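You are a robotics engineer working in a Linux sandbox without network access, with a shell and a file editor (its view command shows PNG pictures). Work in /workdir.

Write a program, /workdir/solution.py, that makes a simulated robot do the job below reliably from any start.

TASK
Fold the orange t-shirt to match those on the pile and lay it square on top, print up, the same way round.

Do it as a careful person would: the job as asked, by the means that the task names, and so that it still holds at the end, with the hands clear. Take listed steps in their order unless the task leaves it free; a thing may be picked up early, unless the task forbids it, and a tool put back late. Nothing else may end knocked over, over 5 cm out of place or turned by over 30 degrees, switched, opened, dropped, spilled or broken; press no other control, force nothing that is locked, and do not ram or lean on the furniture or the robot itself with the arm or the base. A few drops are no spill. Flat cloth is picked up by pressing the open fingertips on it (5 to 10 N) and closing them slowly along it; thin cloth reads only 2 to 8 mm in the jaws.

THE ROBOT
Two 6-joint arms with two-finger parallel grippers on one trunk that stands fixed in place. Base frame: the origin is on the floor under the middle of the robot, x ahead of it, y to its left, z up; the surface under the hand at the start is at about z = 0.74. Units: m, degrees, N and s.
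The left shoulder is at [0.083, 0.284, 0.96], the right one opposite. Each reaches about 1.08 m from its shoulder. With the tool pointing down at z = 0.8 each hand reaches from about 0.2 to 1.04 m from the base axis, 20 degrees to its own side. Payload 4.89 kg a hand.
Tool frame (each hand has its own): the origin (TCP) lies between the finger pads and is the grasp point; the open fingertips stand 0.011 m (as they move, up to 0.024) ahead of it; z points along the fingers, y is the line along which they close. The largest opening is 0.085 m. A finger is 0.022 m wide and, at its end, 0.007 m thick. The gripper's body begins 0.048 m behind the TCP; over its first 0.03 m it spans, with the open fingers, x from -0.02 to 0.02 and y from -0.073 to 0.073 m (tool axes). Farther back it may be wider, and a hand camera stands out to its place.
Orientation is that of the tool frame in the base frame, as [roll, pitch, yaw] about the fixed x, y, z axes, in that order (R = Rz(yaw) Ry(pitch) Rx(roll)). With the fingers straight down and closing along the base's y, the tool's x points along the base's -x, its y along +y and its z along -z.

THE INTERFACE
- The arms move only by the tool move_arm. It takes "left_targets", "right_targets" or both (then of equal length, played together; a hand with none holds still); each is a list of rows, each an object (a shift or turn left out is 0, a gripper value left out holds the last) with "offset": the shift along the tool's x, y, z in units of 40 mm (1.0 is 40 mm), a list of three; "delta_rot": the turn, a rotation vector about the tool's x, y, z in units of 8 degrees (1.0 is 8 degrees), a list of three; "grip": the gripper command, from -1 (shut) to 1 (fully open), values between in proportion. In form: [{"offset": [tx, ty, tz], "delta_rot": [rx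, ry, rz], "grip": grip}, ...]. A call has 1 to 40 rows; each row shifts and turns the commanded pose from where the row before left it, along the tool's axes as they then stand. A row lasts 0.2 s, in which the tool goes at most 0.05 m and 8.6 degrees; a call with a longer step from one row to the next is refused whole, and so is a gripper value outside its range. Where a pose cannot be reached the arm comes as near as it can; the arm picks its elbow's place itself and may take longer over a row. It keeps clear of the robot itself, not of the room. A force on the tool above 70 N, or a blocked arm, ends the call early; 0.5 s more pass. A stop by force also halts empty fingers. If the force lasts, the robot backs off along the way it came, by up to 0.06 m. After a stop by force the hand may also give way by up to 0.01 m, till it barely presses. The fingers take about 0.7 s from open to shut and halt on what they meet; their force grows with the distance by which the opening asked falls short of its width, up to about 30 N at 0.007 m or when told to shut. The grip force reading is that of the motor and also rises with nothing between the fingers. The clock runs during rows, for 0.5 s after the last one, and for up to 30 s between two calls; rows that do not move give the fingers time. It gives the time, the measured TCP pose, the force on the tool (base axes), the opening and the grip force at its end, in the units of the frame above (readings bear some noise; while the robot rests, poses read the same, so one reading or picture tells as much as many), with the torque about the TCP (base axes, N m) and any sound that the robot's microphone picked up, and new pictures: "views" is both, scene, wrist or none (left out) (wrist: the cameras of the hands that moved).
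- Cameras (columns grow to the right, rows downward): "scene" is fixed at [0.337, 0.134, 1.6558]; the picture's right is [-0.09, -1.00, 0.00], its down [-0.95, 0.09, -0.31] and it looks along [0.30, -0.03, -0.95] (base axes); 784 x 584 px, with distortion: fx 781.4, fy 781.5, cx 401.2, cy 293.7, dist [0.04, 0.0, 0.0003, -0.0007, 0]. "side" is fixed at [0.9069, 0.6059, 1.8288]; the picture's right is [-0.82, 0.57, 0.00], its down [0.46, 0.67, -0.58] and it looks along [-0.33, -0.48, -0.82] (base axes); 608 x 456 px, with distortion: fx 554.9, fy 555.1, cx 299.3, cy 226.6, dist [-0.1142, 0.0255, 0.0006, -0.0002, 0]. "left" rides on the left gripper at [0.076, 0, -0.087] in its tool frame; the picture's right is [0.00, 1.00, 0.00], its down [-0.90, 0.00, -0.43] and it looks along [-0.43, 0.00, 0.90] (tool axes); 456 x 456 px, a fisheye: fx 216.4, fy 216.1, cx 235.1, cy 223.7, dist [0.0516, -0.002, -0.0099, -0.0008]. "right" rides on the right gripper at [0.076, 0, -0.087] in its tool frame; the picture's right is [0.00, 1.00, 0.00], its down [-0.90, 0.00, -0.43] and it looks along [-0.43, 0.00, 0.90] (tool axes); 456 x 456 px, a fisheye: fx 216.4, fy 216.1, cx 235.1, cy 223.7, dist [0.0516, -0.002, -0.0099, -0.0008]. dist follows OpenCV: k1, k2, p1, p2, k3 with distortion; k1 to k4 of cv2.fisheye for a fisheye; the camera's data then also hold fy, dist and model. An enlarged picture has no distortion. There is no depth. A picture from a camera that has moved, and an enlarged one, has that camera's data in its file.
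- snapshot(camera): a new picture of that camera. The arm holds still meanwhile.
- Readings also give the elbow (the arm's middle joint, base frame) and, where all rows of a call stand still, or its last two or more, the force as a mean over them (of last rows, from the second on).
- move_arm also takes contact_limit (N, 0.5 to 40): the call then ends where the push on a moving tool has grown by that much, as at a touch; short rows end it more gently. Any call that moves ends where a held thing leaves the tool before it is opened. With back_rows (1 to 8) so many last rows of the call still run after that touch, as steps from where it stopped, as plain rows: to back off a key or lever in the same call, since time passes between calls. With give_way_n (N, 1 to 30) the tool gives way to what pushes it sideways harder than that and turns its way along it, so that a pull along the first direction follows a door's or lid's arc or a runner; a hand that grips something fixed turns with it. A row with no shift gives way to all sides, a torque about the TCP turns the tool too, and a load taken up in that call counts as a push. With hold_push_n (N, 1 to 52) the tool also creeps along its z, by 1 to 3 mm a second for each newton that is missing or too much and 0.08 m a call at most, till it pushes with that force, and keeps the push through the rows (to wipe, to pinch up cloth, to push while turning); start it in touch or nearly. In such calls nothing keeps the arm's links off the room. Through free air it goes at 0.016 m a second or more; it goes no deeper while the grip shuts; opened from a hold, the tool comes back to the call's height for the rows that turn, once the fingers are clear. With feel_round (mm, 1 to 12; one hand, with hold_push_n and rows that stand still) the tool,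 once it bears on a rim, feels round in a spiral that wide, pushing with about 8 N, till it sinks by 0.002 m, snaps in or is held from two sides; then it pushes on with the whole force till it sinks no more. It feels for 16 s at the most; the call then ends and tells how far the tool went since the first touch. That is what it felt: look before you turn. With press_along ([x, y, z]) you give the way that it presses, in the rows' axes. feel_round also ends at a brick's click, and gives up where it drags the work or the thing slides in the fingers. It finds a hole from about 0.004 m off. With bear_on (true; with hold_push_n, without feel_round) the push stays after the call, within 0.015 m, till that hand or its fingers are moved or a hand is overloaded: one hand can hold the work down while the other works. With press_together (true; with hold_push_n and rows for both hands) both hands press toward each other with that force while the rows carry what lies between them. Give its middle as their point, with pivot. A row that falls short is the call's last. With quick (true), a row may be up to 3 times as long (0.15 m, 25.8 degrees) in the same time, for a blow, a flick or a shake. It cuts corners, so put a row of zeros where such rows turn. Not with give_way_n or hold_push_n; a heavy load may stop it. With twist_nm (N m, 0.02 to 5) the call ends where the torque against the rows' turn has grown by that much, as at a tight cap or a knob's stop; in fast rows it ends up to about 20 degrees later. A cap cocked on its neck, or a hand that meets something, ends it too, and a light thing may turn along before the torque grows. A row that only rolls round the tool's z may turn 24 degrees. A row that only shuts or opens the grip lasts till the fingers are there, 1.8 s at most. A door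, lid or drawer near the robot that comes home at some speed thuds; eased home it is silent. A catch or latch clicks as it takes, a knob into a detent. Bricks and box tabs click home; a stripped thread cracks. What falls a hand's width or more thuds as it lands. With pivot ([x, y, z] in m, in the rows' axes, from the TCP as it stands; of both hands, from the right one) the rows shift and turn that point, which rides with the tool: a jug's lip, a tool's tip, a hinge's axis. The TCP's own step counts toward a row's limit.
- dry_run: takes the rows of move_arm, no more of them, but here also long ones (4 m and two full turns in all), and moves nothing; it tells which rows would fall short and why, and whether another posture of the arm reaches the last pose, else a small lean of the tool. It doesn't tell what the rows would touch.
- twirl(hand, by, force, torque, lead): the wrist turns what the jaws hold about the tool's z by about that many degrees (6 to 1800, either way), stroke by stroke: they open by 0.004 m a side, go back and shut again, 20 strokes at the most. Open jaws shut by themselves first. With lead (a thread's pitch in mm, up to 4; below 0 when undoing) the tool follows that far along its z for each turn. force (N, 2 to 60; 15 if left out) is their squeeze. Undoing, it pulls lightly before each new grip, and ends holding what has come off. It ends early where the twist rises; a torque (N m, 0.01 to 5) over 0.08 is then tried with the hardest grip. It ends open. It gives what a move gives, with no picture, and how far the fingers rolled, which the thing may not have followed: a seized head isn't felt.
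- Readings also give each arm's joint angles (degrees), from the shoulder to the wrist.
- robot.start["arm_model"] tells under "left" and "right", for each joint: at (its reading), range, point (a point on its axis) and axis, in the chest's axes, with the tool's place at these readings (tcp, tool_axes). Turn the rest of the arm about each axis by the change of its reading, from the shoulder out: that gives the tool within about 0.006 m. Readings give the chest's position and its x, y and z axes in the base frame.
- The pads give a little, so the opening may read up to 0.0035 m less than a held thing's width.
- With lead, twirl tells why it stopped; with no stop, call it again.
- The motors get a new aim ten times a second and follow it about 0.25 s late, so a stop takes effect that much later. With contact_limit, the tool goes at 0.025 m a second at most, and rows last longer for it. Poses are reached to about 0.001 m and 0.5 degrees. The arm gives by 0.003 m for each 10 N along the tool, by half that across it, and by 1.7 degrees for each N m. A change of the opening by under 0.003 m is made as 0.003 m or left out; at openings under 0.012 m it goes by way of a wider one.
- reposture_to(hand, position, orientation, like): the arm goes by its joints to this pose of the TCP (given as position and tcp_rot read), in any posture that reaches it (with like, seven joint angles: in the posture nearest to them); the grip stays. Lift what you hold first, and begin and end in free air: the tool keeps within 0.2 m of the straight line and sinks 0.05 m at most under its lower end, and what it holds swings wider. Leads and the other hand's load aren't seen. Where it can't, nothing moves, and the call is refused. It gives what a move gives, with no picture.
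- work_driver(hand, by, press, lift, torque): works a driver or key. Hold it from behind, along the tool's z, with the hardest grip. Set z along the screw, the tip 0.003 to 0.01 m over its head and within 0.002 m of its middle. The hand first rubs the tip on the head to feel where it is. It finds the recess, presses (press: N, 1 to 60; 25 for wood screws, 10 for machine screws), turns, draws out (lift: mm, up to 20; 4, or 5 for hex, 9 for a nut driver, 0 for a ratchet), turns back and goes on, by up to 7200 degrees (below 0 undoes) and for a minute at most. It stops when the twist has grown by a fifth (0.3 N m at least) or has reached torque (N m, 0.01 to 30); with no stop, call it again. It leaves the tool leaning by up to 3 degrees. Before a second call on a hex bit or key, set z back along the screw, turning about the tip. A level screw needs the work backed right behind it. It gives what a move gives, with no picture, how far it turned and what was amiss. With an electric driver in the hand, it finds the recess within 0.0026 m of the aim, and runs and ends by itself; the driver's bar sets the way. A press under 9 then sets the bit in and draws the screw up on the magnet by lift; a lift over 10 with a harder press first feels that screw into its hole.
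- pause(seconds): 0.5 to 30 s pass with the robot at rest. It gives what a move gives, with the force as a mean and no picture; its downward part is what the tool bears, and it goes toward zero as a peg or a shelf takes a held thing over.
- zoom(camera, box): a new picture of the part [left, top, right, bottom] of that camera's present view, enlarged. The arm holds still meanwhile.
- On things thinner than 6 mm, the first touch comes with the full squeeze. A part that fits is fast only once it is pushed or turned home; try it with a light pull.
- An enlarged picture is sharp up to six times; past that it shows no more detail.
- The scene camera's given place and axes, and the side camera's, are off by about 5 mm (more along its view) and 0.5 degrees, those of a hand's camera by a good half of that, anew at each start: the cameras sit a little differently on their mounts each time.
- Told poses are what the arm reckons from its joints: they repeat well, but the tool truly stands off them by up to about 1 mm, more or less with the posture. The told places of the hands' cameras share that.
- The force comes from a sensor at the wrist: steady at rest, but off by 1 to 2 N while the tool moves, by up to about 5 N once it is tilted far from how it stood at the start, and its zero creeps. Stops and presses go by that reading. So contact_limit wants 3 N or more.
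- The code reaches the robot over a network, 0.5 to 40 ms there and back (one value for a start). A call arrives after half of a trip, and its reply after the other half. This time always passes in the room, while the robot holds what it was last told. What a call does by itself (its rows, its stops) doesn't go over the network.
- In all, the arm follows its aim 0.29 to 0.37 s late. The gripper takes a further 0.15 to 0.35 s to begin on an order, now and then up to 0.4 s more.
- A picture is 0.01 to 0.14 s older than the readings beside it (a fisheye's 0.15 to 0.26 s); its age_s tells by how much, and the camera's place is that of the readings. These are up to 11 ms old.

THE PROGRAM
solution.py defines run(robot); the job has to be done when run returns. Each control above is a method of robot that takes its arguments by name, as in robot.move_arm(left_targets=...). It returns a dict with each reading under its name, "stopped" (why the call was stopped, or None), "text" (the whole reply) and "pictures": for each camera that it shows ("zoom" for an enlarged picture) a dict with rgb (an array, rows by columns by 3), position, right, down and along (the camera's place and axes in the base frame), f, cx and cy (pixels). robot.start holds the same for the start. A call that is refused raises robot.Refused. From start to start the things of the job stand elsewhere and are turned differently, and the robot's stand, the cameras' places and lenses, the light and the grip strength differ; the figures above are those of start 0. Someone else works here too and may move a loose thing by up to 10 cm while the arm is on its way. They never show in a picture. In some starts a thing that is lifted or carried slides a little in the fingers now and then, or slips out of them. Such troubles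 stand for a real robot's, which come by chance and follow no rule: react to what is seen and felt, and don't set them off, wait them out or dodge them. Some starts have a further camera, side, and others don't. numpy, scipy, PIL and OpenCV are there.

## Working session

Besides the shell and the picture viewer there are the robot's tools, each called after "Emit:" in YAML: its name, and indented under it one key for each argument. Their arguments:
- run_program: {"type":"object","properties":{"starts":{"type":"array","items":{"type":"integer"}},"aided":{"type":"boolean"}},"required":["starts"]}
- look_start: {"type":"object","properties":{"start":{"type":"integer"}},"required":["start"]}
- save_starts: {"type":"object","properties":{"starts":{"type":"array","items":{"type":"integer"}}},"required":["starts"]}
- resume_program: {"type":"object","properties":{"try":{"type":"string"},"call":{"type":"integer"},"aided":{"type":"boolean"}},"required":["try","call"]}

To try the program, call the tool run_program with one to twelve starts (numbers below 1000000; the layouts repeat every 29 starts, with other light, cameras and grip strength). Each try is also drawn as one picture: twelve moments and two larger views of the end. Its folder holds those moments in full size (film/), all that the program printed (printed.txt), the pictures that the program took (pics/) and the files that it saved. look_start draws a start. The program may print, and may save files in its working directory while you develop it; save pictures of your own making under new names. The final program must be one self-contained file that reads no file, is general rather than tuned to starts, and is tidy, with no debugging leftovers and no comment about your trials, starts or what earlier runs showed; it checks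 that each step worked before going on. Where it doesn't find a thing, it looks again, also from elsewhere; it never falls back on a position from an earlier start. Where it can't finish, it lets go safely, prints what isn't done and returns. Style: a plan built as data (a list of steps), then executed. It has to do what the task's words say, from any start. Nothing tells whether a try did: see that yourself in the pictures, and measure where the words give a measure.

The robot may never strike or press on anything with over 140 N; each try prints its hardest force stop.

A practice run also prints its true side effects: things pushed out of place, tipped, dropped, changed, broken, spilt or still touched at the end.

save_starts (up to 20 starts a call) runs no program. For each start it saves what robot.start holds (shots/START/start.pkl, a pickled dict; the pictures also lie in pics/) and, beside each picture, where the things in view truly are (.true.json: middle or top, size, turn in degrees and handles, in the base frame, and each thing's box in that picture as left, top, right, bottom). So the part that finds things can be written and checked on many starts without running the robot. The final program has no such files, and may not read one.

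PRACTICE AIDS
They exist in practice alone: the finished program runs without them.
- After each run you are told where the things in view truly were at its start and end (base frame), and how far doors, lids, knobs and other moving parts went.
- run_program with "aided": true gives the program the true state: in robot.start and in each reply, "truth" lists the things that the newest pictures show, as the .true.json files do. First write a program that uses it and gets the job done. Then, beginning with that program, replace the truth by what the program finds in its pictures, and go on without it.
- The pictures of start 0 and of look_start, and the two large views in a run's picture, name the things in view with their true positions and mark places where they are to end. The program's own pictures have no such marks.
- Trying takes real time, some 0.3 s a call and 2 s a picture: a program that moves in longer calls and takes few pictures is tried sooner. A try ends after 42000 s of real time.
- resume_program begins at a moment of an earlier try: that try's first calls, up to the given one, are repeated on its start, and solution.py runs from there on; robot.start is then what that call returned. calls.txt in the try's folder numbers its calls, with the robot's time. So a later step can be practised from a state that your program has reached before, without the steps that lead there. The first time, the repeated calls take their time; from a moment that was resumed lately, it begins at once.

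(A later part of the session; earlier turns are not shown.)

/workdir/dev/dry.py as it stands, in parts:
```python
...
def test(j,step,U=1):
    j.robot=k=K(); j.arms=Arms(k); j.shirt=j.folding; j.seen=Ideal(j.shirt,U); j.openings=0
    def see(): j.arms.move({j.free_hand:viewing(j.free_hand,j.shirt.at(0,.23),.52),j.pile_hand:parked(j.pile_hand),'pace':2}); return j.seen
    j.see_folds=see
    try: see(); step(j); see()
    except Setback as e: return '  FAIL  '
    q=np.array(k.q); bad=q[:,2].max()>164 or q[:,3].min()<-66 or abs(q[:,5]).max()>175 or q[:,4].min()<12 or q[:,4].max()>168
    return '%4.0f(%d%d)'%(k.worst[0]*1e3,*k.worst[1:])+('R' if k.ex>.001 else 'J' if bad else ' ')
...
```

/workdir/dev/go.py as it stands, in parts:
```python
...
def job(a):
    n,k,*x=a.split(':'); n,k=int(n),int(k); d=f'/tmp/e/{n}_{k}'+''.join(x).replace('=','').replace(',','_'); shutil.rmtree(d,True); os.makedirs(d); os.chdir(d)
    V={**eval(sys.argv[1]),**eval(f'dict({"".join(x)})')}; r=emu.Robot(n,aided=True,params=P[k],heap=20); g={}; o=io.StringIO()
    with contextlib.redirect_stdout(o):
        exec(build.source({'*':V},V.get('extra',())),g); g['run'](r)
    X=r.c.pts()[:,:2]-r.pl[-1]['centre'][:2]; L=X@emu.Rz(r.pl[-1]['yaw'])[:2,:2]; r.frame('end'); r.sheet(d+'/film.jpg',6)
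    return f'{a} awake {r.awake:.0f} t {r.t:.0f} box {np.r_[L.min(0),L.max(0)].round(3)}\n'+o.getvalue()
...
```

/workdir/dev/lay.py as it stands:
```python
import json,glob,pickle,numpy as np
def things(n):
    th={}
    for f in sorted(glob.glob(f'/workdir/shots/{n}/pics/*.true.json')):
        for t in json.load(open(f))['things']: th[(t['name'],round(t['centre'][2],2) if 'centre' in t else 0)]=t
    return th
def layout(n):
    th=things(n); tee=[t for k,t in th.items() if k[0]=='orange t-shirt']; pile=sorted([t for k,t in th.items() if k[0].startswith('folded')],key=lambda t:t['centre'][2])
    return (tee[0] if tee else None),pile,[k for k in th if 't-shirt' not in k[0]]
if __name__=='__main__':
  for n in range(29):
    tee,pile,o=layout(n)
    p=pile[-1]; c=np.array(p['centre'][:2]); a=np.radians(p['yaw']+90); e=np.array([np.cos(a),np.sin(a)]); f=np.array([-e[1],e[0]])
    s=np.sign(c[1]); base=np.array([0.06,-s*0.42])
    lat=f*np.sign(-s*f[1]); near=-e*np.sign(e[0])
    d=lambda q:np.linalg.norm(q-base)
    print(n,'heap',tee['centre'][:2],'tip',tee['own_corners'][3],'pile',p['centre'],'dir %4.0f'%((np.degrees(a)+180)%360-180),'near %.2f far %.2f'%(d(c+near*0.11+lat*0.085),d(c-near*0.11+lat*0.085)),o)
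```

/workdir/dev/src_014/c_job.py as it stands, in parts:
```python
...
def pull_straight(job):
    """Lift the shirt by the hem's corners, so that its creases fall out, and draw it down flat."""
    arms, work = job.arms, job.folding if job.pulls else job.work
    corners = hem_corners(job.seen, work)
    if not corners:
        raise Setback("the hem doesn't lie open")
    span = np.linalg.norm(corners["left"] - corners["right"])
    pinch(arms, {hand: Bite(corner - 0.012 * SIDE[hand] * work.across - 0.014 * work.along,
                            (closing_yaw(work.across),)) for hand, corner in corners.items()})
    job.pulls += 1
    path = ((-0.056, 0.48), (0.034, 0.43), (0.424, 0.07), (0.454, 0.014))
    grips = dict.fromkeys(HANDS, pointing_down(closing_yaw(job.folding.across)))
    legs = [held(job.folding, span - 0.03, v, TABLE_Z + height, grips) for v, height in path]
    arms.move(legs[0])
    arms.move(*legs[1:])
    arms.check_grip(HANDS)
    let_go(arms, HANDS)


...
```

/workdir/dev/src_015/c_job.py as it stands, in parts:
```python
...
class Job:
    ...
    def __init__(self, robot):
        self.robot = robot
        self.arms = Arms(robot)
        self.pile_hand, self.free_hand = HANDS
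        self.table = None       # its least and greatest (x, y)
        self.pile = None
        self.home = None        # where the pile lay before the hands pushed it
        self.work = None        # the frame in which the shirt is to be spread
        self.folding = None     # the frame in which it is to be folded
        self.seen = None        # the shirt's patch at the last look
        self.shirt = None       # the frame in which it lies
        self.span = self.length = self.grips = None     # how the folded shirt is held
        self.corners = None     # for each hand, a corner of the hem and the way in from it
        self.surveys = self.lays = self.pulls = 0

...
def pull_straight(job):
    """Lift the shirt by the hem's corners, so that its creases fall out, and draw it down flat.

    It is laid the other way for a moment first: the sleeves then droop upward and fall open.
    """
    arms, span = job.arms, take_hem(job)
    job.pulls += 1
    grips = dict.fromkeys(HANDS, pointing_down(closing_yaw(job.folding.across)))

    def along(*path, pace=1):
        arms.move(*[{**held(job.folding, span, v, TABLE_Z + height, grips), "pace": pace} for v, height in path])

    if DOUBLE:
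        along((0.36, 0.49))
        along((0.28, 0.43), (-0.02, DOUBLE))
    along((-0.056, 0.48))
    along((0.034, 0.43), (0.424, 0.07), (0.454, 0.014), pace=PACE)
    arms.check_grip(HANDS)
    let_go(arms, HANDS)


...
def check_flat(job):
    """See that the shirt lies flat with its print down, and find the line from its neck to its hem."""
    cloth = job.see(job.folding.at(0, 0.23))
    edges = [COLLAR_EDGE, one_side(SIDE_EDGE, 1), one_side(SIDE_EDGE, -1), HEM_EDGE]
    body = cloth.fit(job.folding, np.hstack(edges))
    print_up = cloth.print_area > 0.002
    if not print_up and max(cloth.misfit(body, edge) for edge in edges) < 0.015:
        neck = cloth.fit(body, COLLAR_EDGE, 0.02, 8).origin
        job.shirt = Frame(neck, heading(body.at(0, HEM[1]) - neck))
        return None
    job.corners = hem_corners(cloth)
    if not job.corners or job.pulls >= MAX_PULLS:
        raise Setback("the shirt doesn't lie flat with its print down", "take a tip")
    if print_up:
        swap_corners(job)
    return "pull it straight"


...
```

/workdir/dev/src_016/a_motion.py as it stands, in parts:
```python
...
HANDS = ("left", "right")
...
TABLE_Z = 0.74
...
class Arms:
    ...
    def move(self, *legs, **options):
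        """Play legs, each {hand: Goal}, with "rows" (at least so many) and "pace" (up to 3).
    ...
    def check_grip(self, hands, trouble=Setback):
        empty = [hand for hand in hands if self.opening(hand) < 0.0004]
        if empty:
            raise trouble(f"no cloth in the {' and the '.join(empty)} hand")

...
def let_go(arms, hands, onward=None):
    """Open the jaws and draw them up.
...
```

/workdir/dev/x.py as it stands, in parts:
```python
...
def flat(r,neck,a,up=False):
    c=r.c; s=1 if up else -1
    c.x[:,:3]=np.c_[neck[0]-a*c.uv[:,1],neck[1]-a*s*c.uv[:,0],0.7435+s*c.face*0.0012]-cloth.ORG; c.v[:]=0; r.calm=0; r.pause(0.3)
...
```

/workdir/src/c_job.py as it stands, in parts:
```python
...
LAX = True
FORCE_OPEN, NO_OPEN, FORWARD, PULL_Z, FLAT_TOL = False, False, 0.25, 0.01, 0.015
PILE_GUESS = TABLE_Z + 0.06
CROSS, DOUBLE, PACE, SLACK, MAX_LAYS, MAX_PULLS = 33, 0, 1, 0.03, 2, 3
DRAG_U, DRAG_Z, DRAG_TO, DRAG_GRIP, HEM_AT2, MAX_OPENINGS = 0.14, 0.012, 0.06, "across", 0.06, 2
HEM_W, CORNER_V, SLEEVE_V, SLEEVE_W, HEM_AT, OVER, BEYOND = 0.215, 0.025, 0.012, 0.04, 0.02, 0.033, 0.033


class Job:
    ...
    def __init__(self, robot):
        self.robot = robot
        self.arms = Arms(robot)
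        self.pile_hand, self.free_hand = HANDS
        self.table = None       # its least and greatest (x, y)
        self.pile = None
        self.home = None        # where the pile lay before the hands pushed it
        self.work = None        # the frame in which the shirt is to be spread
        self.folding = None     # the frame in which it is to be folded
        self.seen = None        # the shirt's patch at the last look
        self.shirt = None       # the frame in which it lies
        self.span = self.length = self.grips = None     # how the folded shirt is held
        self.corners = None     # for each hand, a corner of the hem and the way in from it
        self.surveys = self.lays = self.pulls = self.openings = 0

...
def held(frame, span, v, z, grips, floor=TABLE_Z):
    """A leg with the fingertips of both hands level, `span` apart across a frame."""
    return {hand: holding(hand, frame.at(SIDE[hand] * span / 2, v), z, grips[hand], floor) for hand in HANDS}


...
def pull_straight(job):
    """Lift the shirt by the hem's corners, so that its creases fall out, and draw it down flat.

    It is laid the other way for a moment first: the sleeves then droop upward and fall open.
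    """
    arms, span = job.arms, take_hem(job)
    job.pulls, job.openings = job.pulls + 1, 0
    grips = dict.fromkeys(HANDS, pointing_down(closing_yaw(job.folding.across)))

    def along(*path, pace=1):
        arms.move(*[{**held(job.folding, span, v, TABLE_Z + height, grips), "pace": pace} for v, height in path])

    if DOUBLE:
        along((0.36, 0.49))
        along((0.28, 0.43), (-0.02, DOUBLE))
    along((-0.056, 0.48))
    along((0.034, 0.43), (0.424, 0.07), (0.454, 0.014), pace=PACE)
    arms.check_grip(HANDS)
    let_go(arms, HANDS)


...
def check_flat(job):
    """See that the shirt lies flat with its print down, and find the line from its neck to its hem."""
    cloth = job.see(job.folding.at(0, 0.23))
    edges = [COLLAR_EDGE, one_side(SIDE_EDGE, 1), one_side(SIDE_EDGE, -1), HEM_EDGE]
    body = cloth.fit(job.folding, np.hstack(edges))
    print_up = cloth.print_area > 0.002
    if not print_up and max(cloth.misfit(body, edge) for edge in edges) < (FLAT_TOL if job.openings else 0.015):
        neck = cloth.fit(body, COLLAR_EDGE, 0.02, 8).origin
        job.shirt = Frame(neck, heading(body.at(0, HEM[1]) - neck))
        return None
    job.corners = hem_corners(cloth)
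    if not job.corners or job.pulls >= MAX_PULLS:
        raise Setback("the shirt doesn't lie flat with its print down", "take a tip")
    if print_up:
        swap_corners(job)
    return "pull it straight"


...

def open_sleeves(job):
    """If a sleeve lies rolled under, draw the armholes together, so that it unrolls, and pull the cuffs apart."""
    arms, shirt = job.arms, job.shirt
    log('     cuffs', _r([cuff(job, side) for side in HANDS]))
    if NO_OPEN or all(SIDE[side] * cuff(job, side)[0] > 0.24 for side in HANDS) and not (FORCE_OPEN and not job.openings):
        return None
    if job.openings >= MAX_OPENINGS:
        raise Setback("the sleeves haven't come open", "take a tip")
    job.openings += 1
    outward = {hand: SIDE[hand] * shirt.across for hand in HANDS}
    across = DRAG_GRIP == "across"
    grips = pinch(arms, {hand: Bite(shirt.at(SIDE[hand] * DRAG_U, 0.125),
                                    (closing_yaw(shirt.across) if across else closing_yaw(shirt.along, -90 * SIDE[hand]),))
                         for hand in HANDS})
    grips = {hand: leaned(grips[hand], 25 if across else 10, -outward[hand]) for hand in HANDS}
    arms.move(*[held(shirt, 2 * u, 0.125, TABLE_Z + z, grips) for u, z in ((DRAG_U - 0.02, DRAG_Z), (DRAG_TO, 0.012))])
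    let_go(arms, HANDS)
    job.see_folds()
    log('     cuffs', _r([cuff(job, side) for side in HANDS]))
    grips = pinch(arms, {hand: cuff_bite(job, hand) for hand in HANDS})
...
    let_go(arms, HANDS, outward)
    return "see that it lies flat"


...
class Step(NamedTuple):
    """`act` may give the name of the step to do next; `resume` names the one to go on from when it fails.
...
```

```bash
cd /workdir; sed -n 340,670p src/c_job.py; cat src/z_dev.py; cat dev/build.py
```

```text
    let_go(arms, HANDS)
    job.see_folds()
    log('     cuffs', _r([cuff(job, side) for side in HANDS]))
    grips = pinch(arms, {hand: cuff_bite(job, hand) for hand in HANDS})
    arms.move(held(shirt, max(arms.span(), 0.38), 0.13, TABLE_Z + PULL_Z, grips))
    arms.move(held(shirt, 0.49, 0.13, TABLE_Z + PULL_Z, grips), contact_limit=3)
    let_go(arms, HANDS, outward)
    return "see that it lies flat"


def take_side(job, side, hem):
    """Pinch one side by its cuff and by its hem's corner. Gives the grips and the hand that has the cuff.

    The hand from the other side takes whichever is nearer. If that is the cuff, it goes first
    and then leans away, to let the other arm pass.
    """
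    arms, shirt, other = job.arms, job.shirt, OTHER[side]
    corner = Bite(edge_point(job, side, hem - CORNER_V, 0.013), (closing_yaw(shirt.across),))
    if shirt.along[0] < 0:
        return pinch(arms, {side: cuff_bite(job, side), other: corner}), side
    waiting = holding(side, shirt.at(SIDE[side] * 0.2, 0.4), TABLE_Z + 0.42, pointing_down(corner.yaws[0]))
    arms.move({side: waiting, other: parked(other), "pace": 2})
    away = unit(SIDE[side] * shirt.across + FORWARD * shirt.along)
    grip = leaned(pinch(arms, {other: cuff_bite(job, side)})[other], CROSS, away)
    arms.move({other: holding(other, arms.tip(other)[:2], TABLE_Z + 0.012, grip)})
    return {other: grip, **pinch(arms, {side: corner})}, other


def fold_side(job, side, land):
    """Lay one side over towards the middle.

    The crease runs inward a little at the hem: a broad flap stays folded when the shirt is lifted.
    """
    shirt, out = job.shirt, SIDE[side]
    grips, _ = take_side(job, side, job.see_folds().ends(shirt, out * 0.14)[1])
    top, bottom = shirt.at(out * (job.pile.width + SLEEVE_W) / 2, 0.14), shirt.at(out * HEM_W / 2, 0.45)
    normal = direction_of(heading(bottom - top) + 90)
    starts = {hand: job.arms.tip(hand)[:2] for hand in HANDS}
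    ends = {hand: start + 2 * ((top - start) @ normal) * normal for hand, start in starts.items()}
    fold_over(job.arms, grips, ends, land)


def fold_first_side(job):
    fold_side(job, job.pile_hand, 0.015)


def fold_second_side(job):
    fold_side(job, job.free_hand, 0.02)


def even_sides(job):
    """Fold in what still stands out at the sides, until the shirt is as wide as the pile."""
    shirt, half = job.shirt, job.pile.width / 2
    vs = np.array([0.435, 0.38, 0.32, 0.26, 0.2, 0.15, 0.1, 0.065])
    for last in (False, False, True):
        cloth = job.see_folds()
        right, left = np.array([cloth.sides(shirt, v) for v in vs]).T
        excess = {"left": left - half, "right": -right - half}
        log('     excess', _r(excess["left"]), _r(excess["right"]))
        side = max(HANDS, key=lambda side: excess[side].max())
        if excess[side].max() < 0.024:
            return
        if not last:
            v = vs[excess[side].argmax()]
            bite = Bite(edge_point(job, side, v, 0.011), (closing_yaw(shirt.across),))
            end = shirt.at(SIDE[side] * (2 * half - 0.008) - shirt.coords(bite.point)[0], v)
            fold_over(job.arms, pinch_alone(job.arms, side, bite), {side: end}, 0.016)
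    raise Setback("the sides aren't folded in evenly")


def fold_hem(job):
    """Lay the hem over onto the shoulders."""
    shirt, cloth = job.shirt, job.see_folds()
    collar = np.mean([cloth.ends(shirt, u)[0] for u in (-0.06, -0.05, 0.05, 0.06)])
    chest = np.mean([cloth.sides(shirt, collar + v) for v in (0.06, 0.1, 0.14)])
    right, left = cloth.sides(shirt, collar + 0.44)
    middle = (left + right) / 2
    hem = {hand: cloth.ends(shirt, middle + SIDE[hand] * 0.06)[1] for hand in HANDS}
    half, short = (left - right) / 2 - 0.024, HEM_AT
    bites = {hand: Bite(shirt.at(middle + SIDE[hand] * half, hem[hand] - 0.015),
                        (closing_yaw(shirt.along, -90 * SIDE[hand]),), 0.04, 0.002, max_lean=21) for hand in HANDS}
    if not all(bite_goal(hand, bite) for hand, bite in bites.items()):
        half, short = max(half, 0.077), HEM_AT2
        bites = {hand: Bite(shirt.at(middle + SIDE[hand] * half, hem[hand] - 0.015),
                            (closing_yaw(shirt.across),), 0.036, 0.002) for hand in HANDS}
    ends = {hand: shirt.at(chest + SIDE[hand] * half, collar + short) for hand in HANDS}
    fold_over(job.arms, pinch(job.arms, bites), ends, 0.026)


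# ---- laying it on the pile

def laying(pile, span, length, grips):
    """The legs that draw the hanging shirt down onto the pile, collar first; None if they are out of reach."""
    end = length - BEYOND
    for over in (OVER, 0.015, 0):
        path = ((-over, length + 0.025), (0.035, end - 0.03), (0.11, end - 0.095), (end - 0.05, 0.07), (end, 0.032))
        legs = [held(pile.frame, span, x - length / 2, pile.top + z, grips, pile.top + 0.01) for x, z in path]
        if all(goal for leg in legs for goal in leg.values()):
            tips = [goal.position + goal.rotation.apply([0, 0, fingertip(0)]) for goal in legs[-1].values()]
            if max(tip[2] for tip in tips) < pile.top + 0.045:
                return legs
    return None


def within_reach(pile):
    grips = {hand: pointing_down(closing_yaw(pile.frame.along, -90 * SIDE[hand])) for hand in HANDS}
    return laying(pile, pile.width - 0.04, pile.length + 0.005, grips) is not None


def pushing(job, pile, way, distance):
    """The legs in which two fingertips push the pile at its foot, along an axis; None if that can't be done.

    The wrist stays well inside the table's ends, as there may be walls.
    """
    hand = job.pile_hand
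    depth = np.abs(pile.frame.coords(pile.frame.origin + way)) @ (pile.width, pile.length)
    foot = pile.frame.origin - (depth / 2 + 0.011) * way
    yaw = heading(way) if abs(heading(way)) < 125 else heading(-way)
    path = ((-0.035, 0.13, 1), (-0.035, 0.005, 1), (distance, 0.005, int(distance / 0.012) + 4),
            (distance - 0.04, 0.005, 1), (distance - 0.04, 0.13, 1))
    for lean in (30, 20, 10, 0):
        rotation = leaned(pointing_down(yaw), lean, way)
        legs = [{hand: touching(foot + ahead * way, TABLE_Z + height, rotation, 0.06), "rows": rows}
                for ahead, height, rows in path]
        wrist = legs[0][hand].position - rotation.apply([0, 0, 0.3])
        if (job.table[0, 1] + 0.07 < wrist[1] < job.table[1, 1] - 0.07
                and all(in_reach(hand, leg[hand].position, rotation) for leg in legs)):
            return legs
    return None


def axes(pile):
    return [direction_of(pile.frame.angle + turn) for turn in (0, 90, 180, 270)]


def push_pile(job, way, distance):
    """Push the pile along one of its axes, and see by the print on top where it has gone."""
    pile = job.pile
    legs = pushing(job, pile, way, distance)
    if legs is None:
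        raise Setback("the pile can't be pushed from here")
    before, top, _ = job.see_print(pile.frame, pile.top)
    job.arms.move(legs[0])
    job.arms.move(*legs[1:])
    job.pile = pile.moved(distance * way)
    after = job.see_print(job.pile.frame, top)[0]
    middle = after.at(*before.coords(pile.frame.origin))
    job.pile = replace(pile, frame=Frame(middle, pile.frame.angle + after.angle - before.angle))
    log('     pushed', _r(distance * way), _r(middle - pile.frame.origin), after.angle - before.angle)


def push_needed(job, keep_off=()):
    """The shortest push, as its way and length, after which both hands reach across the pile."""
    pile = job.pile
    if within_reach(pile):
        return pile.frame.along, 0
    for distance in np.arange(0.03, 0.32, 0.01):
        for way in axes(pile):
            there = pile.moved(distance * way)
            if (job.on_table(there.frame.origin, 0.08) and all(there.distance(xy) > 0.14 for xy in keep_off)
                    and within_reach(pile.moved((distance - 0.01) * way))
                    and pushing(job, pile, way, distance) and pushing(job, there, -way, distance)):
                return way, distance
    raise Setback("the pile is out of reach")


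def draw_pile_near(job):
    """See where the pile lies now. If one hand can't reach across it, push it nearer for the time being."""
    job.see_pile(job.pile.frame, job.pile.top)
    way, distance = push_needed(job, [job.shirt.at(0, 0.12)])
    if distance > 0:
        if job.home is None:
            job.home = job.pile.frame.origin
        push_pile(job, way, distance)
        if not within_reach(job.pile):
            raise Setback("the pile hasn't come near enough")


def take_bundle(job):
    """See that the folded shirt has the pile's size, and pinch the two corners of its folded end."""
    shirt = job.shirt
    cloth = job.see(shirt.at(0, 0.12), 0.4, TABLE_Z + 0.012)
    right, left = np.median([cloth.sides(shirt, v) for v in np.linspace(0.06, 0.19, 5)], axis=0)
    collar, fold = np.median([cloth.ends(shirt, u) for u in np.linspace(-0.06, 0.06, 7)], axis=0)
    log('     bundle', _r([left, right, collar, fold]))
    job.shirt = shirt = Frame(shirt.at((left + right) / 2, collar), shirt.angle)
    width, length = left - right, fold - collar + 0.012
    job.span, job.length = np.clip(width - 0.05, 0.14, job.pile.width - 0.04), min(length, job.pile.length + 0.005)
    if max(abs(width - job.pile.width), abs(length - job.pile.length)) > TOLERANCE and not LAX:
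        raise Setback("the folded shirt hasn't the pile's size")
    bites = {}
    for hand in HANDS:
        u = SIDE[hand] * job.span / 2
        point = shirt.at(u, cloth.ends(shirt, u)[1] - 0.015)
        choices = closing_yaw(shirt.along, -90 * SIDE[hand]), heading(point - arm_base(hand)[:2])
        bites[hand] = Bite(point, choices, 0.04, 0.005)
    job.grips = pinch(job.arms, bites)


def stack(job):
    """Lift the folded shirt, carry it to the pile and draw it down on top, print up."""
    arms, shirt, pile, span, length = job.arms, job.shirt, job.pile, job.span, job.length
    turn = Rotation.from_euler("z", pile.frame.angle - shirt.angle - 180, degrees=True)
    legs = laying(pile, span, length, {hand: turn * grip for hand, grip in job.grips.items()})
    if legs is None:
        raise Setback("the pile is out of reach")
    lift = ((0.15, 0.85), (0.02, 0.99), (0.02, pile.top + length + 0.035))
    arms.move(*[held(shirt, span, v, z, job.grips) for v, z in lift])
    arms.move(legs[0], {"left": Goal()})
    arms.check_grip(HANDS)
    arms.move(*legs[1:3])
    arms.move(*legs[3:])
    let_go(arms, HANDS, dict.fromkeys(HANDS, pile.frame.along))


def check_stack(job):
    """See that the shirt lies square on the pile with its print up."""
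    pile = job.pile
    gear, top, picture = job.see_print(pile.frame, pile.top + 0.02)
    plane = Map(picture, pile.frame.origin, 0.25, pile.top + 0.008)
    u, v = pile.frame.coords(Patch(plane).points)
    gear_u, gear_v = pile.frame.coords(gear.origin)
    log('     stack rise', _r(top - pile.top), 'gear', _r([gear_u, gear_v - pile.gear]), 'turn', gear.angle - pile.frame.angle,
        'out', _r([u.max() - pile.width / 2, -u.min() - pile.width / 2, -v.min() - pile.length / 2, v.max() - pile.length / 2]))
    _save(Map(picture, pile.frame.origin, 0.225, pile.top + 0.01, 0.001), 'm999_stack.png', [(pile.corners(), (0, 255, 0))])
    if not 0.006 < top - pile.top < 0.05:
        raise Setback("the shirt doesn't lie flat on the pile")
    off = abs(gear_u), abs(gear_v - pile.gear), np.abs(u).max() - pile.width / 2, np.abs(v).max() - pile.length / 2
    if max(off) > TOLERANCE or abs(gear.angle - pile.frame.angle) > 10:
        raise Setback("the shirt doesn't lie square on the pile")


def return_pile(job):
    """Push the pile back to its place, if it was moved, and take the hands away."""
    def way_home():
        return np.zeros(2) if job.home is None else job.home - job.pile.frame.origin

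    if np.linalg.norm(way_home()) < 0.02:
        job.arms.park()
        return None
    way = max(axes(job.pile), key=lambda way: way_home() @ way)
    push_pile(job, way, way_home() @ way)
    if np.linalg.norm(way_home()) >= 0.02:
        raise Setback("the pile isn't back in its place")
    return "check the pile"


class Step(NamedTuple):
    """`act` may give the name of the step to do next; `resume` names the one to go on from when it fails.

    With `again`, the step itself gets a second go after a pinch that caught nothing.
    """

    name: str
    act: Callable
    resume: str = "find the shirt"
    again: bool = False


PLAN = [
    Step("survey the table", survey, "survey the table"),
    Step("find the shirt", find_shirt),
    Step("take a tip", take_tip),
    Step("take the opposite tip", take_opposite_tip),
    Step("lay it out", lay_out),
    Step("see that the hem lies open", see_hem),
    Step("pull it straight", pull_straight),
    Step("see that it lies flat", check_flat),
    Step("open the sleeves", open_sleeves),
    Step("fold one side in", fold_first_side, again=True),
    Step("fold the other side in", fold_second_side, again=True),
    Step("even the sides", even_sides, again=True),
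    Step("fold the hem up", fold_hem, again=True),
    Step("have the pile within reach", draw_pile_near, "have the pile within reach"),
    Step("take the folded shirt", take_bundle, again=True),
    Step("lay it on the pile", stack),
    Step("check the pile", check_stack),
    Step("leave the pile in its place", return_pile, "leave the pile in its place"),
]
MAX_SETBACKS = 8


def put_down(job):
    """Lay down whatever is held, on the free part of the table, and take the hands away."""
    arms = job.arms
    holders = [hand for hand in HANDS if 0.0004 <= arms.opening(hand) < 0.02]
    with suppress(Setback):
        if any(arms.tip(hand)[2] > TABLE_Z + 0.06 for hand in holders):
            if len(holders) == 1:
                arms.park([OTHER[holders[0]]])
            offsets = {hand: arms.tip(hand)[:2] - np.mean([arms.tip(h)[:2] for h in holders], axis=0) for hand in holders}
            arms.move({hand: arms.raised(hand, max(0, TABLE_Z + 0.5 - arms.tip(hand)[2])) for hand in holders},
                      *[{hand: holding(hand, job.work.at(0, v) + offsets[hand], TABLE_Z + height, pointing_down(0))
                         for hand in holders} for v, height in ((0.3, 0.5), (0.15, 0.03))])
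    with suppress(Setback):
        if holders:
            let_go(arms, holders)
    with suppress(Setback):
        arms.park()


def run(robot):
    job = Job(robot)
    names = [step.name for step in PLAN]
    index = setbacks = 0
    failed = None
    while index < len(PLAN):
        step = PLAN[index]
        try:
            following = step.act(job)
            index = names.index(following) if following else index + 1
        except Setback as setback:
            print(f"Couldn't {step.name}: {setback}.")
            put_down(job)
            setbacks += 1
            if setbacks > MAX_SETBACKS:
                with suppress(Setback):
                    return_pile(job)
                print("Not done: " + ", ".join(names[index:]) + ".")
                return
            if not (step.again and isinstance(setback, Miss) and step is not failed):
                index = names.index(setback.resume or step.resume)
            failed = step
    print("The shirt is folded and lies on the pile.")


# ---- development only
import time as _t, pickle as _pk
_LOG=open('log.txt','w'); _T0=_t.time(); _N=[0,0]
def log(*a): print(*a,file=_LOG,flush=True)
def _r(x,n=3): return np.round(np.asarray(x,float),n).tolist()
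class _Rob:
    def __init__(s,r): s.r=r; s.start=r.start; s.Refused=r.Refused; s.t=0; s.near=False
    def __getattr__(s,k):
        f=getattr(s.r,k)
        def g(**kw):
            if k=='move_arm' and V.get('views') and _STEP[0] not in ('survey','check_stack') and s.near: kw['views']='both' if _STEP[0] in V['views'] else 'scene'
            d=f(**kw); _N[0]+=1
            if k=='move_arm':
                s.near=any(d[h+'_gripper_width']<.07 for h in HANDS)
                if kw.get('views') and _STEP[0] in V.get('side',()) and 'side' in s.start['pictures']: s.r.snapshot(camera='side'); _N[0]+=1
            if k=='move_arm':
                s.t=d['time']; hs=[h for h in HANDS if h+'_targets' in kw]
                log(f"#{_N[0]} [{_t.time()-_T0:.0f}] t={d['time']:.1f} n={len(kw[hs[0]+'_targets'])}",*[f"{h[0].upper()} {_r(d[h+'_position'])} F{_r(d[h+'_wrist_force'],0)} w{d[h+'_gripper_width']*1e3:.1f}/{d[h+'_grasp_force']:.0f}" for h in hs],(d['stopped'] or '')[:70])
                for x in d['text'].split('\n'):
                    if x and not x.startswith(('left','right','chest','time','stopped','done','truth')): log('     >',x[:200])
            else: log(f'#{_N[0]} {k} {kw}')
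            for t in d.get('truth') or []:
                if t['name']=='orange t-shirt' and k=='snapshot': log('     tee',t['own_corners'],t['neck'],t['top_z'])
                if t['name'].startswith('folded') and k=='snapshot' and 'pile' in _STEP[0]+'pile'*(_STEP[0] in ('survey','check_stack')): log('     truepile',t.get('middle') or t.get('centre'),t['yaw'])
            return d
        return g
_MAPS=[]
def _save(plane,name,pts=(),mask=None):
    im=(plane.rgb*(0.45+0.55*plane.seen[...,None])).astype('u1').copy()
    if mask is not None: cv2.drawContours(im,cv2.findContours(mask.astype('u1'),cv2.RETR_LIST,cv2.CHAIN_APPROX_NONE)[0],-1,(255,255,0),1)
    for P,c in pts:
        for p in np.reshape(P,(-1,2)): cv2.circle(im,tuple(int(round(x)) for x in ((p-plane.corner)/plane.cell)[::-1]),1 if len(np.reshape(P,(-1,2)))>4 else 3,c,-1)
    im=np.ascontiguousarray(im[::-1,::-1]); cv2.imwrite(name,im[...,::-1])
_cloth=Job.cloth
def _c(self,*a,**k):
    p=_cloth(self,*a,**k); p.name=f'm{_N[0]:03d}_{_STEP[0]}.png'; p.pts=[]; _MAPS[:]=[p]; _save(p.plane,p.name); log('     area %.4f print %.4f'%(p.area,p.print_area),_r(p.middle)); return p
Job.cloth=_c
_fit=Patch.fit
def _f(self,guess,edge,*a,**k):
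    if _Q: return _fit(self,guess,edge,*a,**k)
    fr=_fit(self,guess,edge,*a,**k); m=_mis(self,fr,edge); log('     fit',_r(guess.origin),round(guess.angle),'->',_r(fr.origin),round(fr.angle,1),'misfit %.4f'%m)
    if hasattr(self,'pts'): self.pts+=[(fr.at(*edge),(0,255,0) if not self.pts else (255,255,255))]; _save(self.plane,self.name,self.pts)
    return fr
Patch.fit=_f
_mis=Patch.misfit
def _m(self,fr,edge):
    m=_mis(self,fr,edge); _Q or log('     misfit %.4f n=%d'%(m,edge.shape[1])); return m
Patch.misfit=_m
_Q=[]; _hc=hem_corners
def hem_corners(c):
    _Q.append(1); r=_hc(c); _Q.clear(); log('     hem',r and [_r(x[0]) for x in r.values()]); return r
_pinch=pinch
def pinch(arms,bites,*a,**k):
    log('     bites',{h:(_r(b.point),round(b.yaws[0])) for h,b in bites.items()})
    if _MAPS: p=_MAPS[0]; p.pts+=[(b.point,(0,255,255)) for b in bites.values()]; _save(p.plane,p.name,p.pts)
    return _pinch(arms,bites,*a,**k)
_STEP=['']; V={}
def _wrap(f):
    def g(job):
        _STEP[0]=f.__name__; log('==',f.__name__); _N[1]+=1
        if job.robot.t>V.get('tmax',400) or f.__name__==V.get('stop'): raise SystemExit
        try: r=f(job)
        except Setback as e:
            log('SETBACK',f.__name__,e,e.resume)
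            if not any(x in str(e) for x in V.get('lenient',())): raise
            r=None
        if f.__name__=='draw_pile_near': log('     now',_r(job.pile.frame.origin),round(job.pile.frame.angle,1),_r([job.pile.width,job.pile.length,job.pile.top,job.pile.gear]))
        if f.__name__=='check_flat' and job.shirt: log('     shirt',_r(job.shirt.origin,4),round(job.shirt.angle,2))
        if f.__name__=='survey': log('     work',_r(job.work.origin),job.work.angle,'fold',_r(job.folding.origin),job.folding.angle,'table',_r(job.table),'pile',_r(job.pile.frame.origin),round(job.pile.frame.angle),_r([job.pile.width,job.pile.length,job.pile.top]))
        return r
    return g
_run=run
def run(robot):
    global MAX_SETBACKS
    V.update(KEYS.get(str(round(float(robot.start['pictures']['scene']['position'][0]),4)),KEYS.get('*',{}))); log('variant',V)
    MAX_SETBACKS=V.get('setbacks',MAX_SETBACKS); globals().update({k:v for k,v in V.items() if k.isupper()})
    PLAN[:]=[s._replace(act=_wrap(globals()[V.get(s.act.__name__,s.act.__name__)])) for s in PLAN]
    try: _run(_Rob(robot))
    except SystemExit: log('cut')
    except Exception:
        import traceback; log(traceback.format_exc()); print('CRASH')
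"""build.py OUT 'dict of start->variant' [extra files]"""
import sys,pickle,os
def source(variants,extra=()):
    K={}
    for n,v in variants.items():
        if n=='*': K[n]=v; continue
        st=pickle.load(open(f'/workdir/shots/{n}/start.pkl','rb')); k=str(round(float(st['pictures']['scene']['position'][0]),4)); assert k not in K; K[k]={**variants.get('*',{}),**v}
    return ''.join(open(f'/workdir/src/{f}.py').read() for f in ('a_motion','b_sight','c_job',*extra,'z_dev'))+f'KEYS={K!r}\n'
if __name__=='__main__': open('/workdir/solution.py','w').write(source(eval(sys.argv[1]),sys.argv[2:]))
```

```bash
cd /workdir; grep -H "^     work" runs/01[3-6]_start*/log.txt | sed 's/.*runs\///; s/log.txt.*pile/ /' | awk '{print}' | sort -t_ -k2 | head -60; cat dev/fr.py | head -60; cat dev/dry.py
```

```text
013_start1/  [0.691, 0.374] 28 [0.214, 0.237, 0.798]
015_start1/  [0.694, 0.367] 29 [0.213, 0.239, 0.798]
014_start1/  [0.694, 0.368] 29 [0.215, 0.24, 0.796]
015_start10/  [0.774, -0.387] 189 [0.215, 0.239, 0.793]
013_start10/  [0.774, -0.395] 186 [0.279, 0.319, 0.085]
014_start10/  [0.775, -0.388] 188 [0.215, 0.239, 0.793]
016_start11/  [0.758, -0.231] 180 [0.216, 0.238, 0.793]
014_start12/  [0.597, -0.356] 211 [0.214, 0.239, 0.8]
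015_start12/  [0.597, -0.357] 211 [0.213, 0.237, 0.8]
013_start12/  [0.6, -0.364] 212 [0.213, 0.238, 0.8]
016_start13/  [0.655, 0.406] 356 [0.213, 0.238, 0.795]
013_start15/  [0.737, -0.344] 166 [0.215, 0.238, 0.793]
015_start15/  [0.74, -0.336] 165 [0.212, 0.235, 0.798]
014_start15/  [0.74, -0.336] 166 [0.216, 0.24, 0.791]
016_start16/  [0.604, -0.206] 170 [0.215, 0.237, 0.793]
014_start17/  [0.509, -0.282] 192 [0.217, 0.243, 0.788]
015_start17/  [0.51, -0.282] 192 [0.217, 0.243, 0.788]
013_start17/  [0.51, -0.288] 192 [0.218, 0.241, 0.788]
016_start19/  [0.681, 0.278] 354 [0.216, 0.241, 0.793]
013_start2/  [0.791, -0.512] 174 [0.214, 0.238, 0.8]
014_start2/  [0.793, -0.503] 175 [0.214, 0.238, 0.802]
015_start2/  [0.793, -0.504] 174 [0.214, 0.239, 0.8]
016_start2/  [0.794, -0.503] 174 [0.214, 0.237, 0.802]
013_start22/  [0.72, 0.418] 24 [0.211, 0.235, 0.793]
014_start22/  [0.723, 0.411] 24 [0.212, 0.238, 0.791]
015_start22/  [0.723, 0.41] 24 [0.211, 0.236, 0.793]
013_start23/  [0.736, 0.379] 348 [0.212, 0.236, 0.795]
013_start25/  [0.76, -0.407] 170 [0.214, 0.236, 0.791]
014_start25/  [0.763, -0.399] 170 [0.213, 0.237, 0.793]
015_start25/  [0.763, -0.399] 170 [0.213, 0.237, 0.793]
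016_start26/  [0.585, -0.256] 206 [0.215, 0.242, 0.793]
013_start27/  [0.401, -0.342] 170 [0.214, 0.237, 0.8]
015_start27/  [0.403, -0.334] 170 [0.214, 0.237, 0.8]
014_start27/  [0.403, -0.334] 170 [0.214, 0.238, 0.8]
013_start3/  [0.647, -0.333] 168 [0.213, 0.235, 0.793]
015_start3/  [0.649, -0.325] 168 [0.213, 0.237, 0.793]
014_start3/  [0.65, -0.325] 168 [0.213, 0.239, 0.793]
016_start4/  [0.533, -0.305] 192 [0.213, 0.239, 0.795]
016_start5/  [0.614, -0.281] 196 [0.216, 0.239, 0.793]
015_start6/  [0.686, 0.228] 334 [0.213, 0.239, 0.793]
014_start6/  [0.686, 0.229] 334 [0.215, 0.241, 0.791]
016_start6/  [0.687, 0.228] 334 [0.215, 0.24, 0.791]
013_start7/  [0.778, -0.437] 153 [0.214, 0.237, 0.802]
014_start7/  [0.781, -0.43] 153 [0.215, 0.24, 0.8]
016_start7/  [0.782, -0.429] 153 [0.214, 0.239, 0.802]
015_start7/  [0.782, -0.43] 153 [0.214, 0.239, 0.802]
016_start8/  [0.745, -0.297] 159 [0.212, 0.236, 0.793]
016_start9/  [0.687, -0.276] 204 [0.213, 0.238, 0.795]
"""frames of all layouts from the truth"""
import sys,types,pickle,os; sys.path.insert(0,'/workdir/dev')
import lay,kin
exec(''.join(open(f'/workdir/src/{f}.py').read() for f in ('a_motion','b_sight','c_job')))
TAB=eval(open('/workdir/dev/tables.txt').read())
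def jobs():
    for n in range(29):
        p=lay.layout(n)[1][-1]; j=Job.__new__(Job); j.table=np.array(TAB[n]); j.pile=Pile(Frame(np.array(p['centre'][:2]),(p['yaw']-90+180)%360-180),.215,.24,.802,0.)
        j.pile_hand,j.free_hand=HANDS if p['centre'][1]>0 else HANDS[::-1]; choose_frames(j); yield n,j
def gapof(goals):
    C={h:kin.ik(h,g.position,g.rotation.as_matrix())[2] for h,g in goals.items()}; return kin.gap(C['left'],C['right'])
"""kinematics only: least gap between the arms in the folding steps, all layouts"""
import fr,sys; from fr import *
fr.log=lambda *a:None; fr._r=lambda *a:None
class K:
    class Refused(Exception): pass
    def __init__(s): s.p={h:parked(h)[:2] for h in HANDS}; s.start=s.rd(); s.worst=(9,); s.ex=-9; s.q=[]
    def rd(s):
        d=dict(stopped=None,text='')
        for h in HANDS: d.update({h+'_position':s.p[h][0],h+'_tcp_rot':s.p[h][1].as_euler('xyz',degrees=True),h+'_gripper_width':.003})
        return d
    def move_arm(s,left_targets=None,right_targets=None,quick=False,**k):
        R={h:r for h,r in zip(HANDS,(left_targets,right_targets)) if r}
        for i in range(len(next(iter(R.values())))):
            for h in R:
                p,r=s.p[h]; o,t=np.array(R[h][i]['offset'])*.04,np.array(R[h][i]['delta_rot'])*8; assert np.linalg.norm(o)<.05*(1+2*quick) and np.linalg.norm(t)<8.6*(1+2*quick)
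                s.p[h]=p+r.apply(o),r*Rotation.from_rotvec(t,degrees=True)
            I={h:kin.ik(h,s.p[h][0],s.p[h][1].as_matrix()) for h in HANDS}; s.worst=min(s.worst,kin.gap(I['left'][2],I['right'][2])); s.ex=max(s.ex,*[I[h][1] for h in HANDS]); s.q+=[I[h][0] for h in HANDS]
        return s.rd()
class Ideal:
    def __init__(s,f,U):
        u,v=np.meshgrid(np.arange(-.27,.27,.003),np.arange(0,.476,.003)); m=abs(u)<np.minimum(U,np.interp(v,[0,.122,.2,.2001,.476],[.053,.267,.225,.173,.173])); s.points=f.at(u[m],v[m])
    tip,sides,ends=Patch.tip,Patch.sides,Patch.ends
def test(j,step,U=1):
    j.robot=k=K(); j.arms=Arms(k); j.shirt=j.folding; j.seen=Ideal(j.shirt,U); j.openings=0
    def see(): j.arms.move({j.free_hand:viewing(j.free_hand,j.shirt.at(0,.23),.52),j.pile_hand:parked(j.pile_hand),'pace':2}); return j.seen
    j.see_folds=see
    try: see(); step(j); see()
    except Setback as e: return '  FAIL  '
    q=np.array(k.q); bad=q[:,2].max()>164 or q[:,3].min()<-66 or abs(q[:,5]).max()>175 or q[:,4].min()<12 or q[:,4].max()>168
    return '%4.0f(%d%d)'%(k.worst[0]*1e3,*k.worst[1:])+('R' if k.ex>.001 else 'J' if bad else ' ')
if __name__=='__main__':
    V=eval(sys.argv[1])
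    for n,j in jobs():
        row=[]
        for v in V:
            vars(fr).update(v); row+=[test(j,fold_first_side),test(j,fold_second_side),'|']
        print('%2d'%n,*row,test(j,open_sleeves,.21),test(j,fold_hem,.095))
```

```bash
cd /workdir; python3 - <<'E'
import re
s=open('src/c_job.py').read()
a=s.index('def open_sleeves'); b=s.index('def take_side'); s=s[:a]+s[b:]
s=s.replace('''FORCE_OPEN, NO_OPEN, FORWARD, PULL_Z, FLAT_TOL = False, False, 0.25, 0.01, 0.015
''','')
s=s.replace('''CROSS, DOUBLE, PACE, SLACK, MAX_LAYS, MAX_PULLS = 33, 0, 1, 0.03, 2, 3
DRAG_U, DRAG_Z, DRAG_TO, DRAG_GRIP, HEM_AT2, MAX_OPENINGS = 0.14, 0.012, 0.06, "across", 0.06, 2
HEM_W, CORNER_V, SLEEVE_V, SLEEVE_W, HEM_AT, OVER, BEYOND = 0.215, 0.025, 0.012, 0.04, 0.02, 0.033, 0.033
''','''CROSS, FORWARD, SLACK, MAX_LAYS, MAX_PULLS = 33, 0.25, 0.03, 2, 3
HEM_W, CORNER_V, SLEEVE_V, SLEEVE_W, HEM_AT, HEM_AT2, OVER, BEYOND = 0.215, 0.025, 0.012, 0.02, 0.042, 0.068, 0.033, 0.042
''')
s=s.replace("self.surveys = self.lays = self.pulls = self.openings = 0","self.surveys = self.lays = self.pulls = 0")
s=s.replace('''    """Lift the shirt by the hem's corners, so that its creases fall out, and draw it down flat.

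    It is laid the other way for a moment first: the sleeves then droop upward and fall open.
    """''','''    """Lift the shirt by the hem's corners, so that its creases fall out, and draw it down flat."""''')
s=s.replace("job.pulls, job.openings = job.pulls + 1, 0","job.pulls += 1")
a=s.index("\n    def along(*path, pace=1):"); b=s.index("    arms.check_grip(HANDS)\n    let_go(arms, HANDS)\n\n\ndef swap_corners")
s=s[:a]+'''    legs = [held(job.folding, span, v, TABLE_Z + height, grips)
            for v, height in ((-0.056, 0.48), (0.034, 0.43), (0.424, 0.07), (0.454, 0.014))]
    arms.move(legs[0])
    arms.move(*legs[1:])
'''+s[b:]
s=s.replace("< (FLAT_TOL if job.openings else 0.015):","< 0.015:")
s=s.replace('    Step("open the sleeves", open_sleeves),\n','')
open('src/c_job.py','w').write(s)
d=open('dev/dry.py').read().replace("test(j,open_sleeves,.21),",""); open('dev/dry.py','w').write(d)
E
grep -n "opening\b" src/c_job.py; grep -n "openings" src/*.py; rm -rf /tmp/e/*; python3 dev/go.py "dict(setbacks=0,lenient=('evenly','square','flat on'),extra=('emuflat',),survey='place',first='see that it lies flat',stop='draw_pile_near')" 7:1 6:1; grep -c Traceback /tmp/e/*/log.txt; tail -n 3 /tmp/e/*/log.txt
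```

```text
588:    holders = [hand for hand in HANDS if 0.0004 <= arms.opening(hand) < 0.02]
7:1 awake 27 t 58 box [-0.529 -0.406 -0.242 -0.15 ]
  !! call 33 t=50.3 arms 0.009 apart, parts 6,6
  !! call 34 t=51.7 arms 0.006 apart, parts 6,6
  !! call 35 t=52.6 arms 0.006 apart, parts 6,6
  !! call 36 t=56.1 arms 0.004 apart, parts 6,6
  !! call 37 t=57.3 arms 0.004 apart, parts 6,6

6:1 awake 16 t 44 box [-0.533 -0.258 -0.298 -0.022]

/tmp/e/6_1/log.txt:0
/tmp/e/7_1/log.txt:0
==> /tmp/e/6_1/log.txt <==
#37 [35] t=44.4 n=2 L [0.735, -0.168, 0.882] F[-0.0, -0.0, 0.0] w40.0/0 R [0.704, -0.306, 0.882] F[0.0, 0.0, 0.0] w40.0/0 
== draw_pile_near
cut

==> /tmp/e/7_1/log.txt <==
#47 [43] t=58.2 n=2 L [0.653, 0.105, 0.88] F[0.0, -0.0, 0.0] w40.0/0 R [0.654, -0.049, 0.88] F[0.0, 0.0, 0.0] w40.0/0 
== draw_pile_near
cut
```

```bash
cd /workdir; cp -r src dev/src_017; python3 dev/build.py "{'*':dict(setbacks=4,tmax=330,lenient=('evenly','square on','flat on'),views=('stack',),side=('stack',))}"; python3 -c "import ast;ast.parse(open('solution.py').read())"
```

```text
(no output)
```

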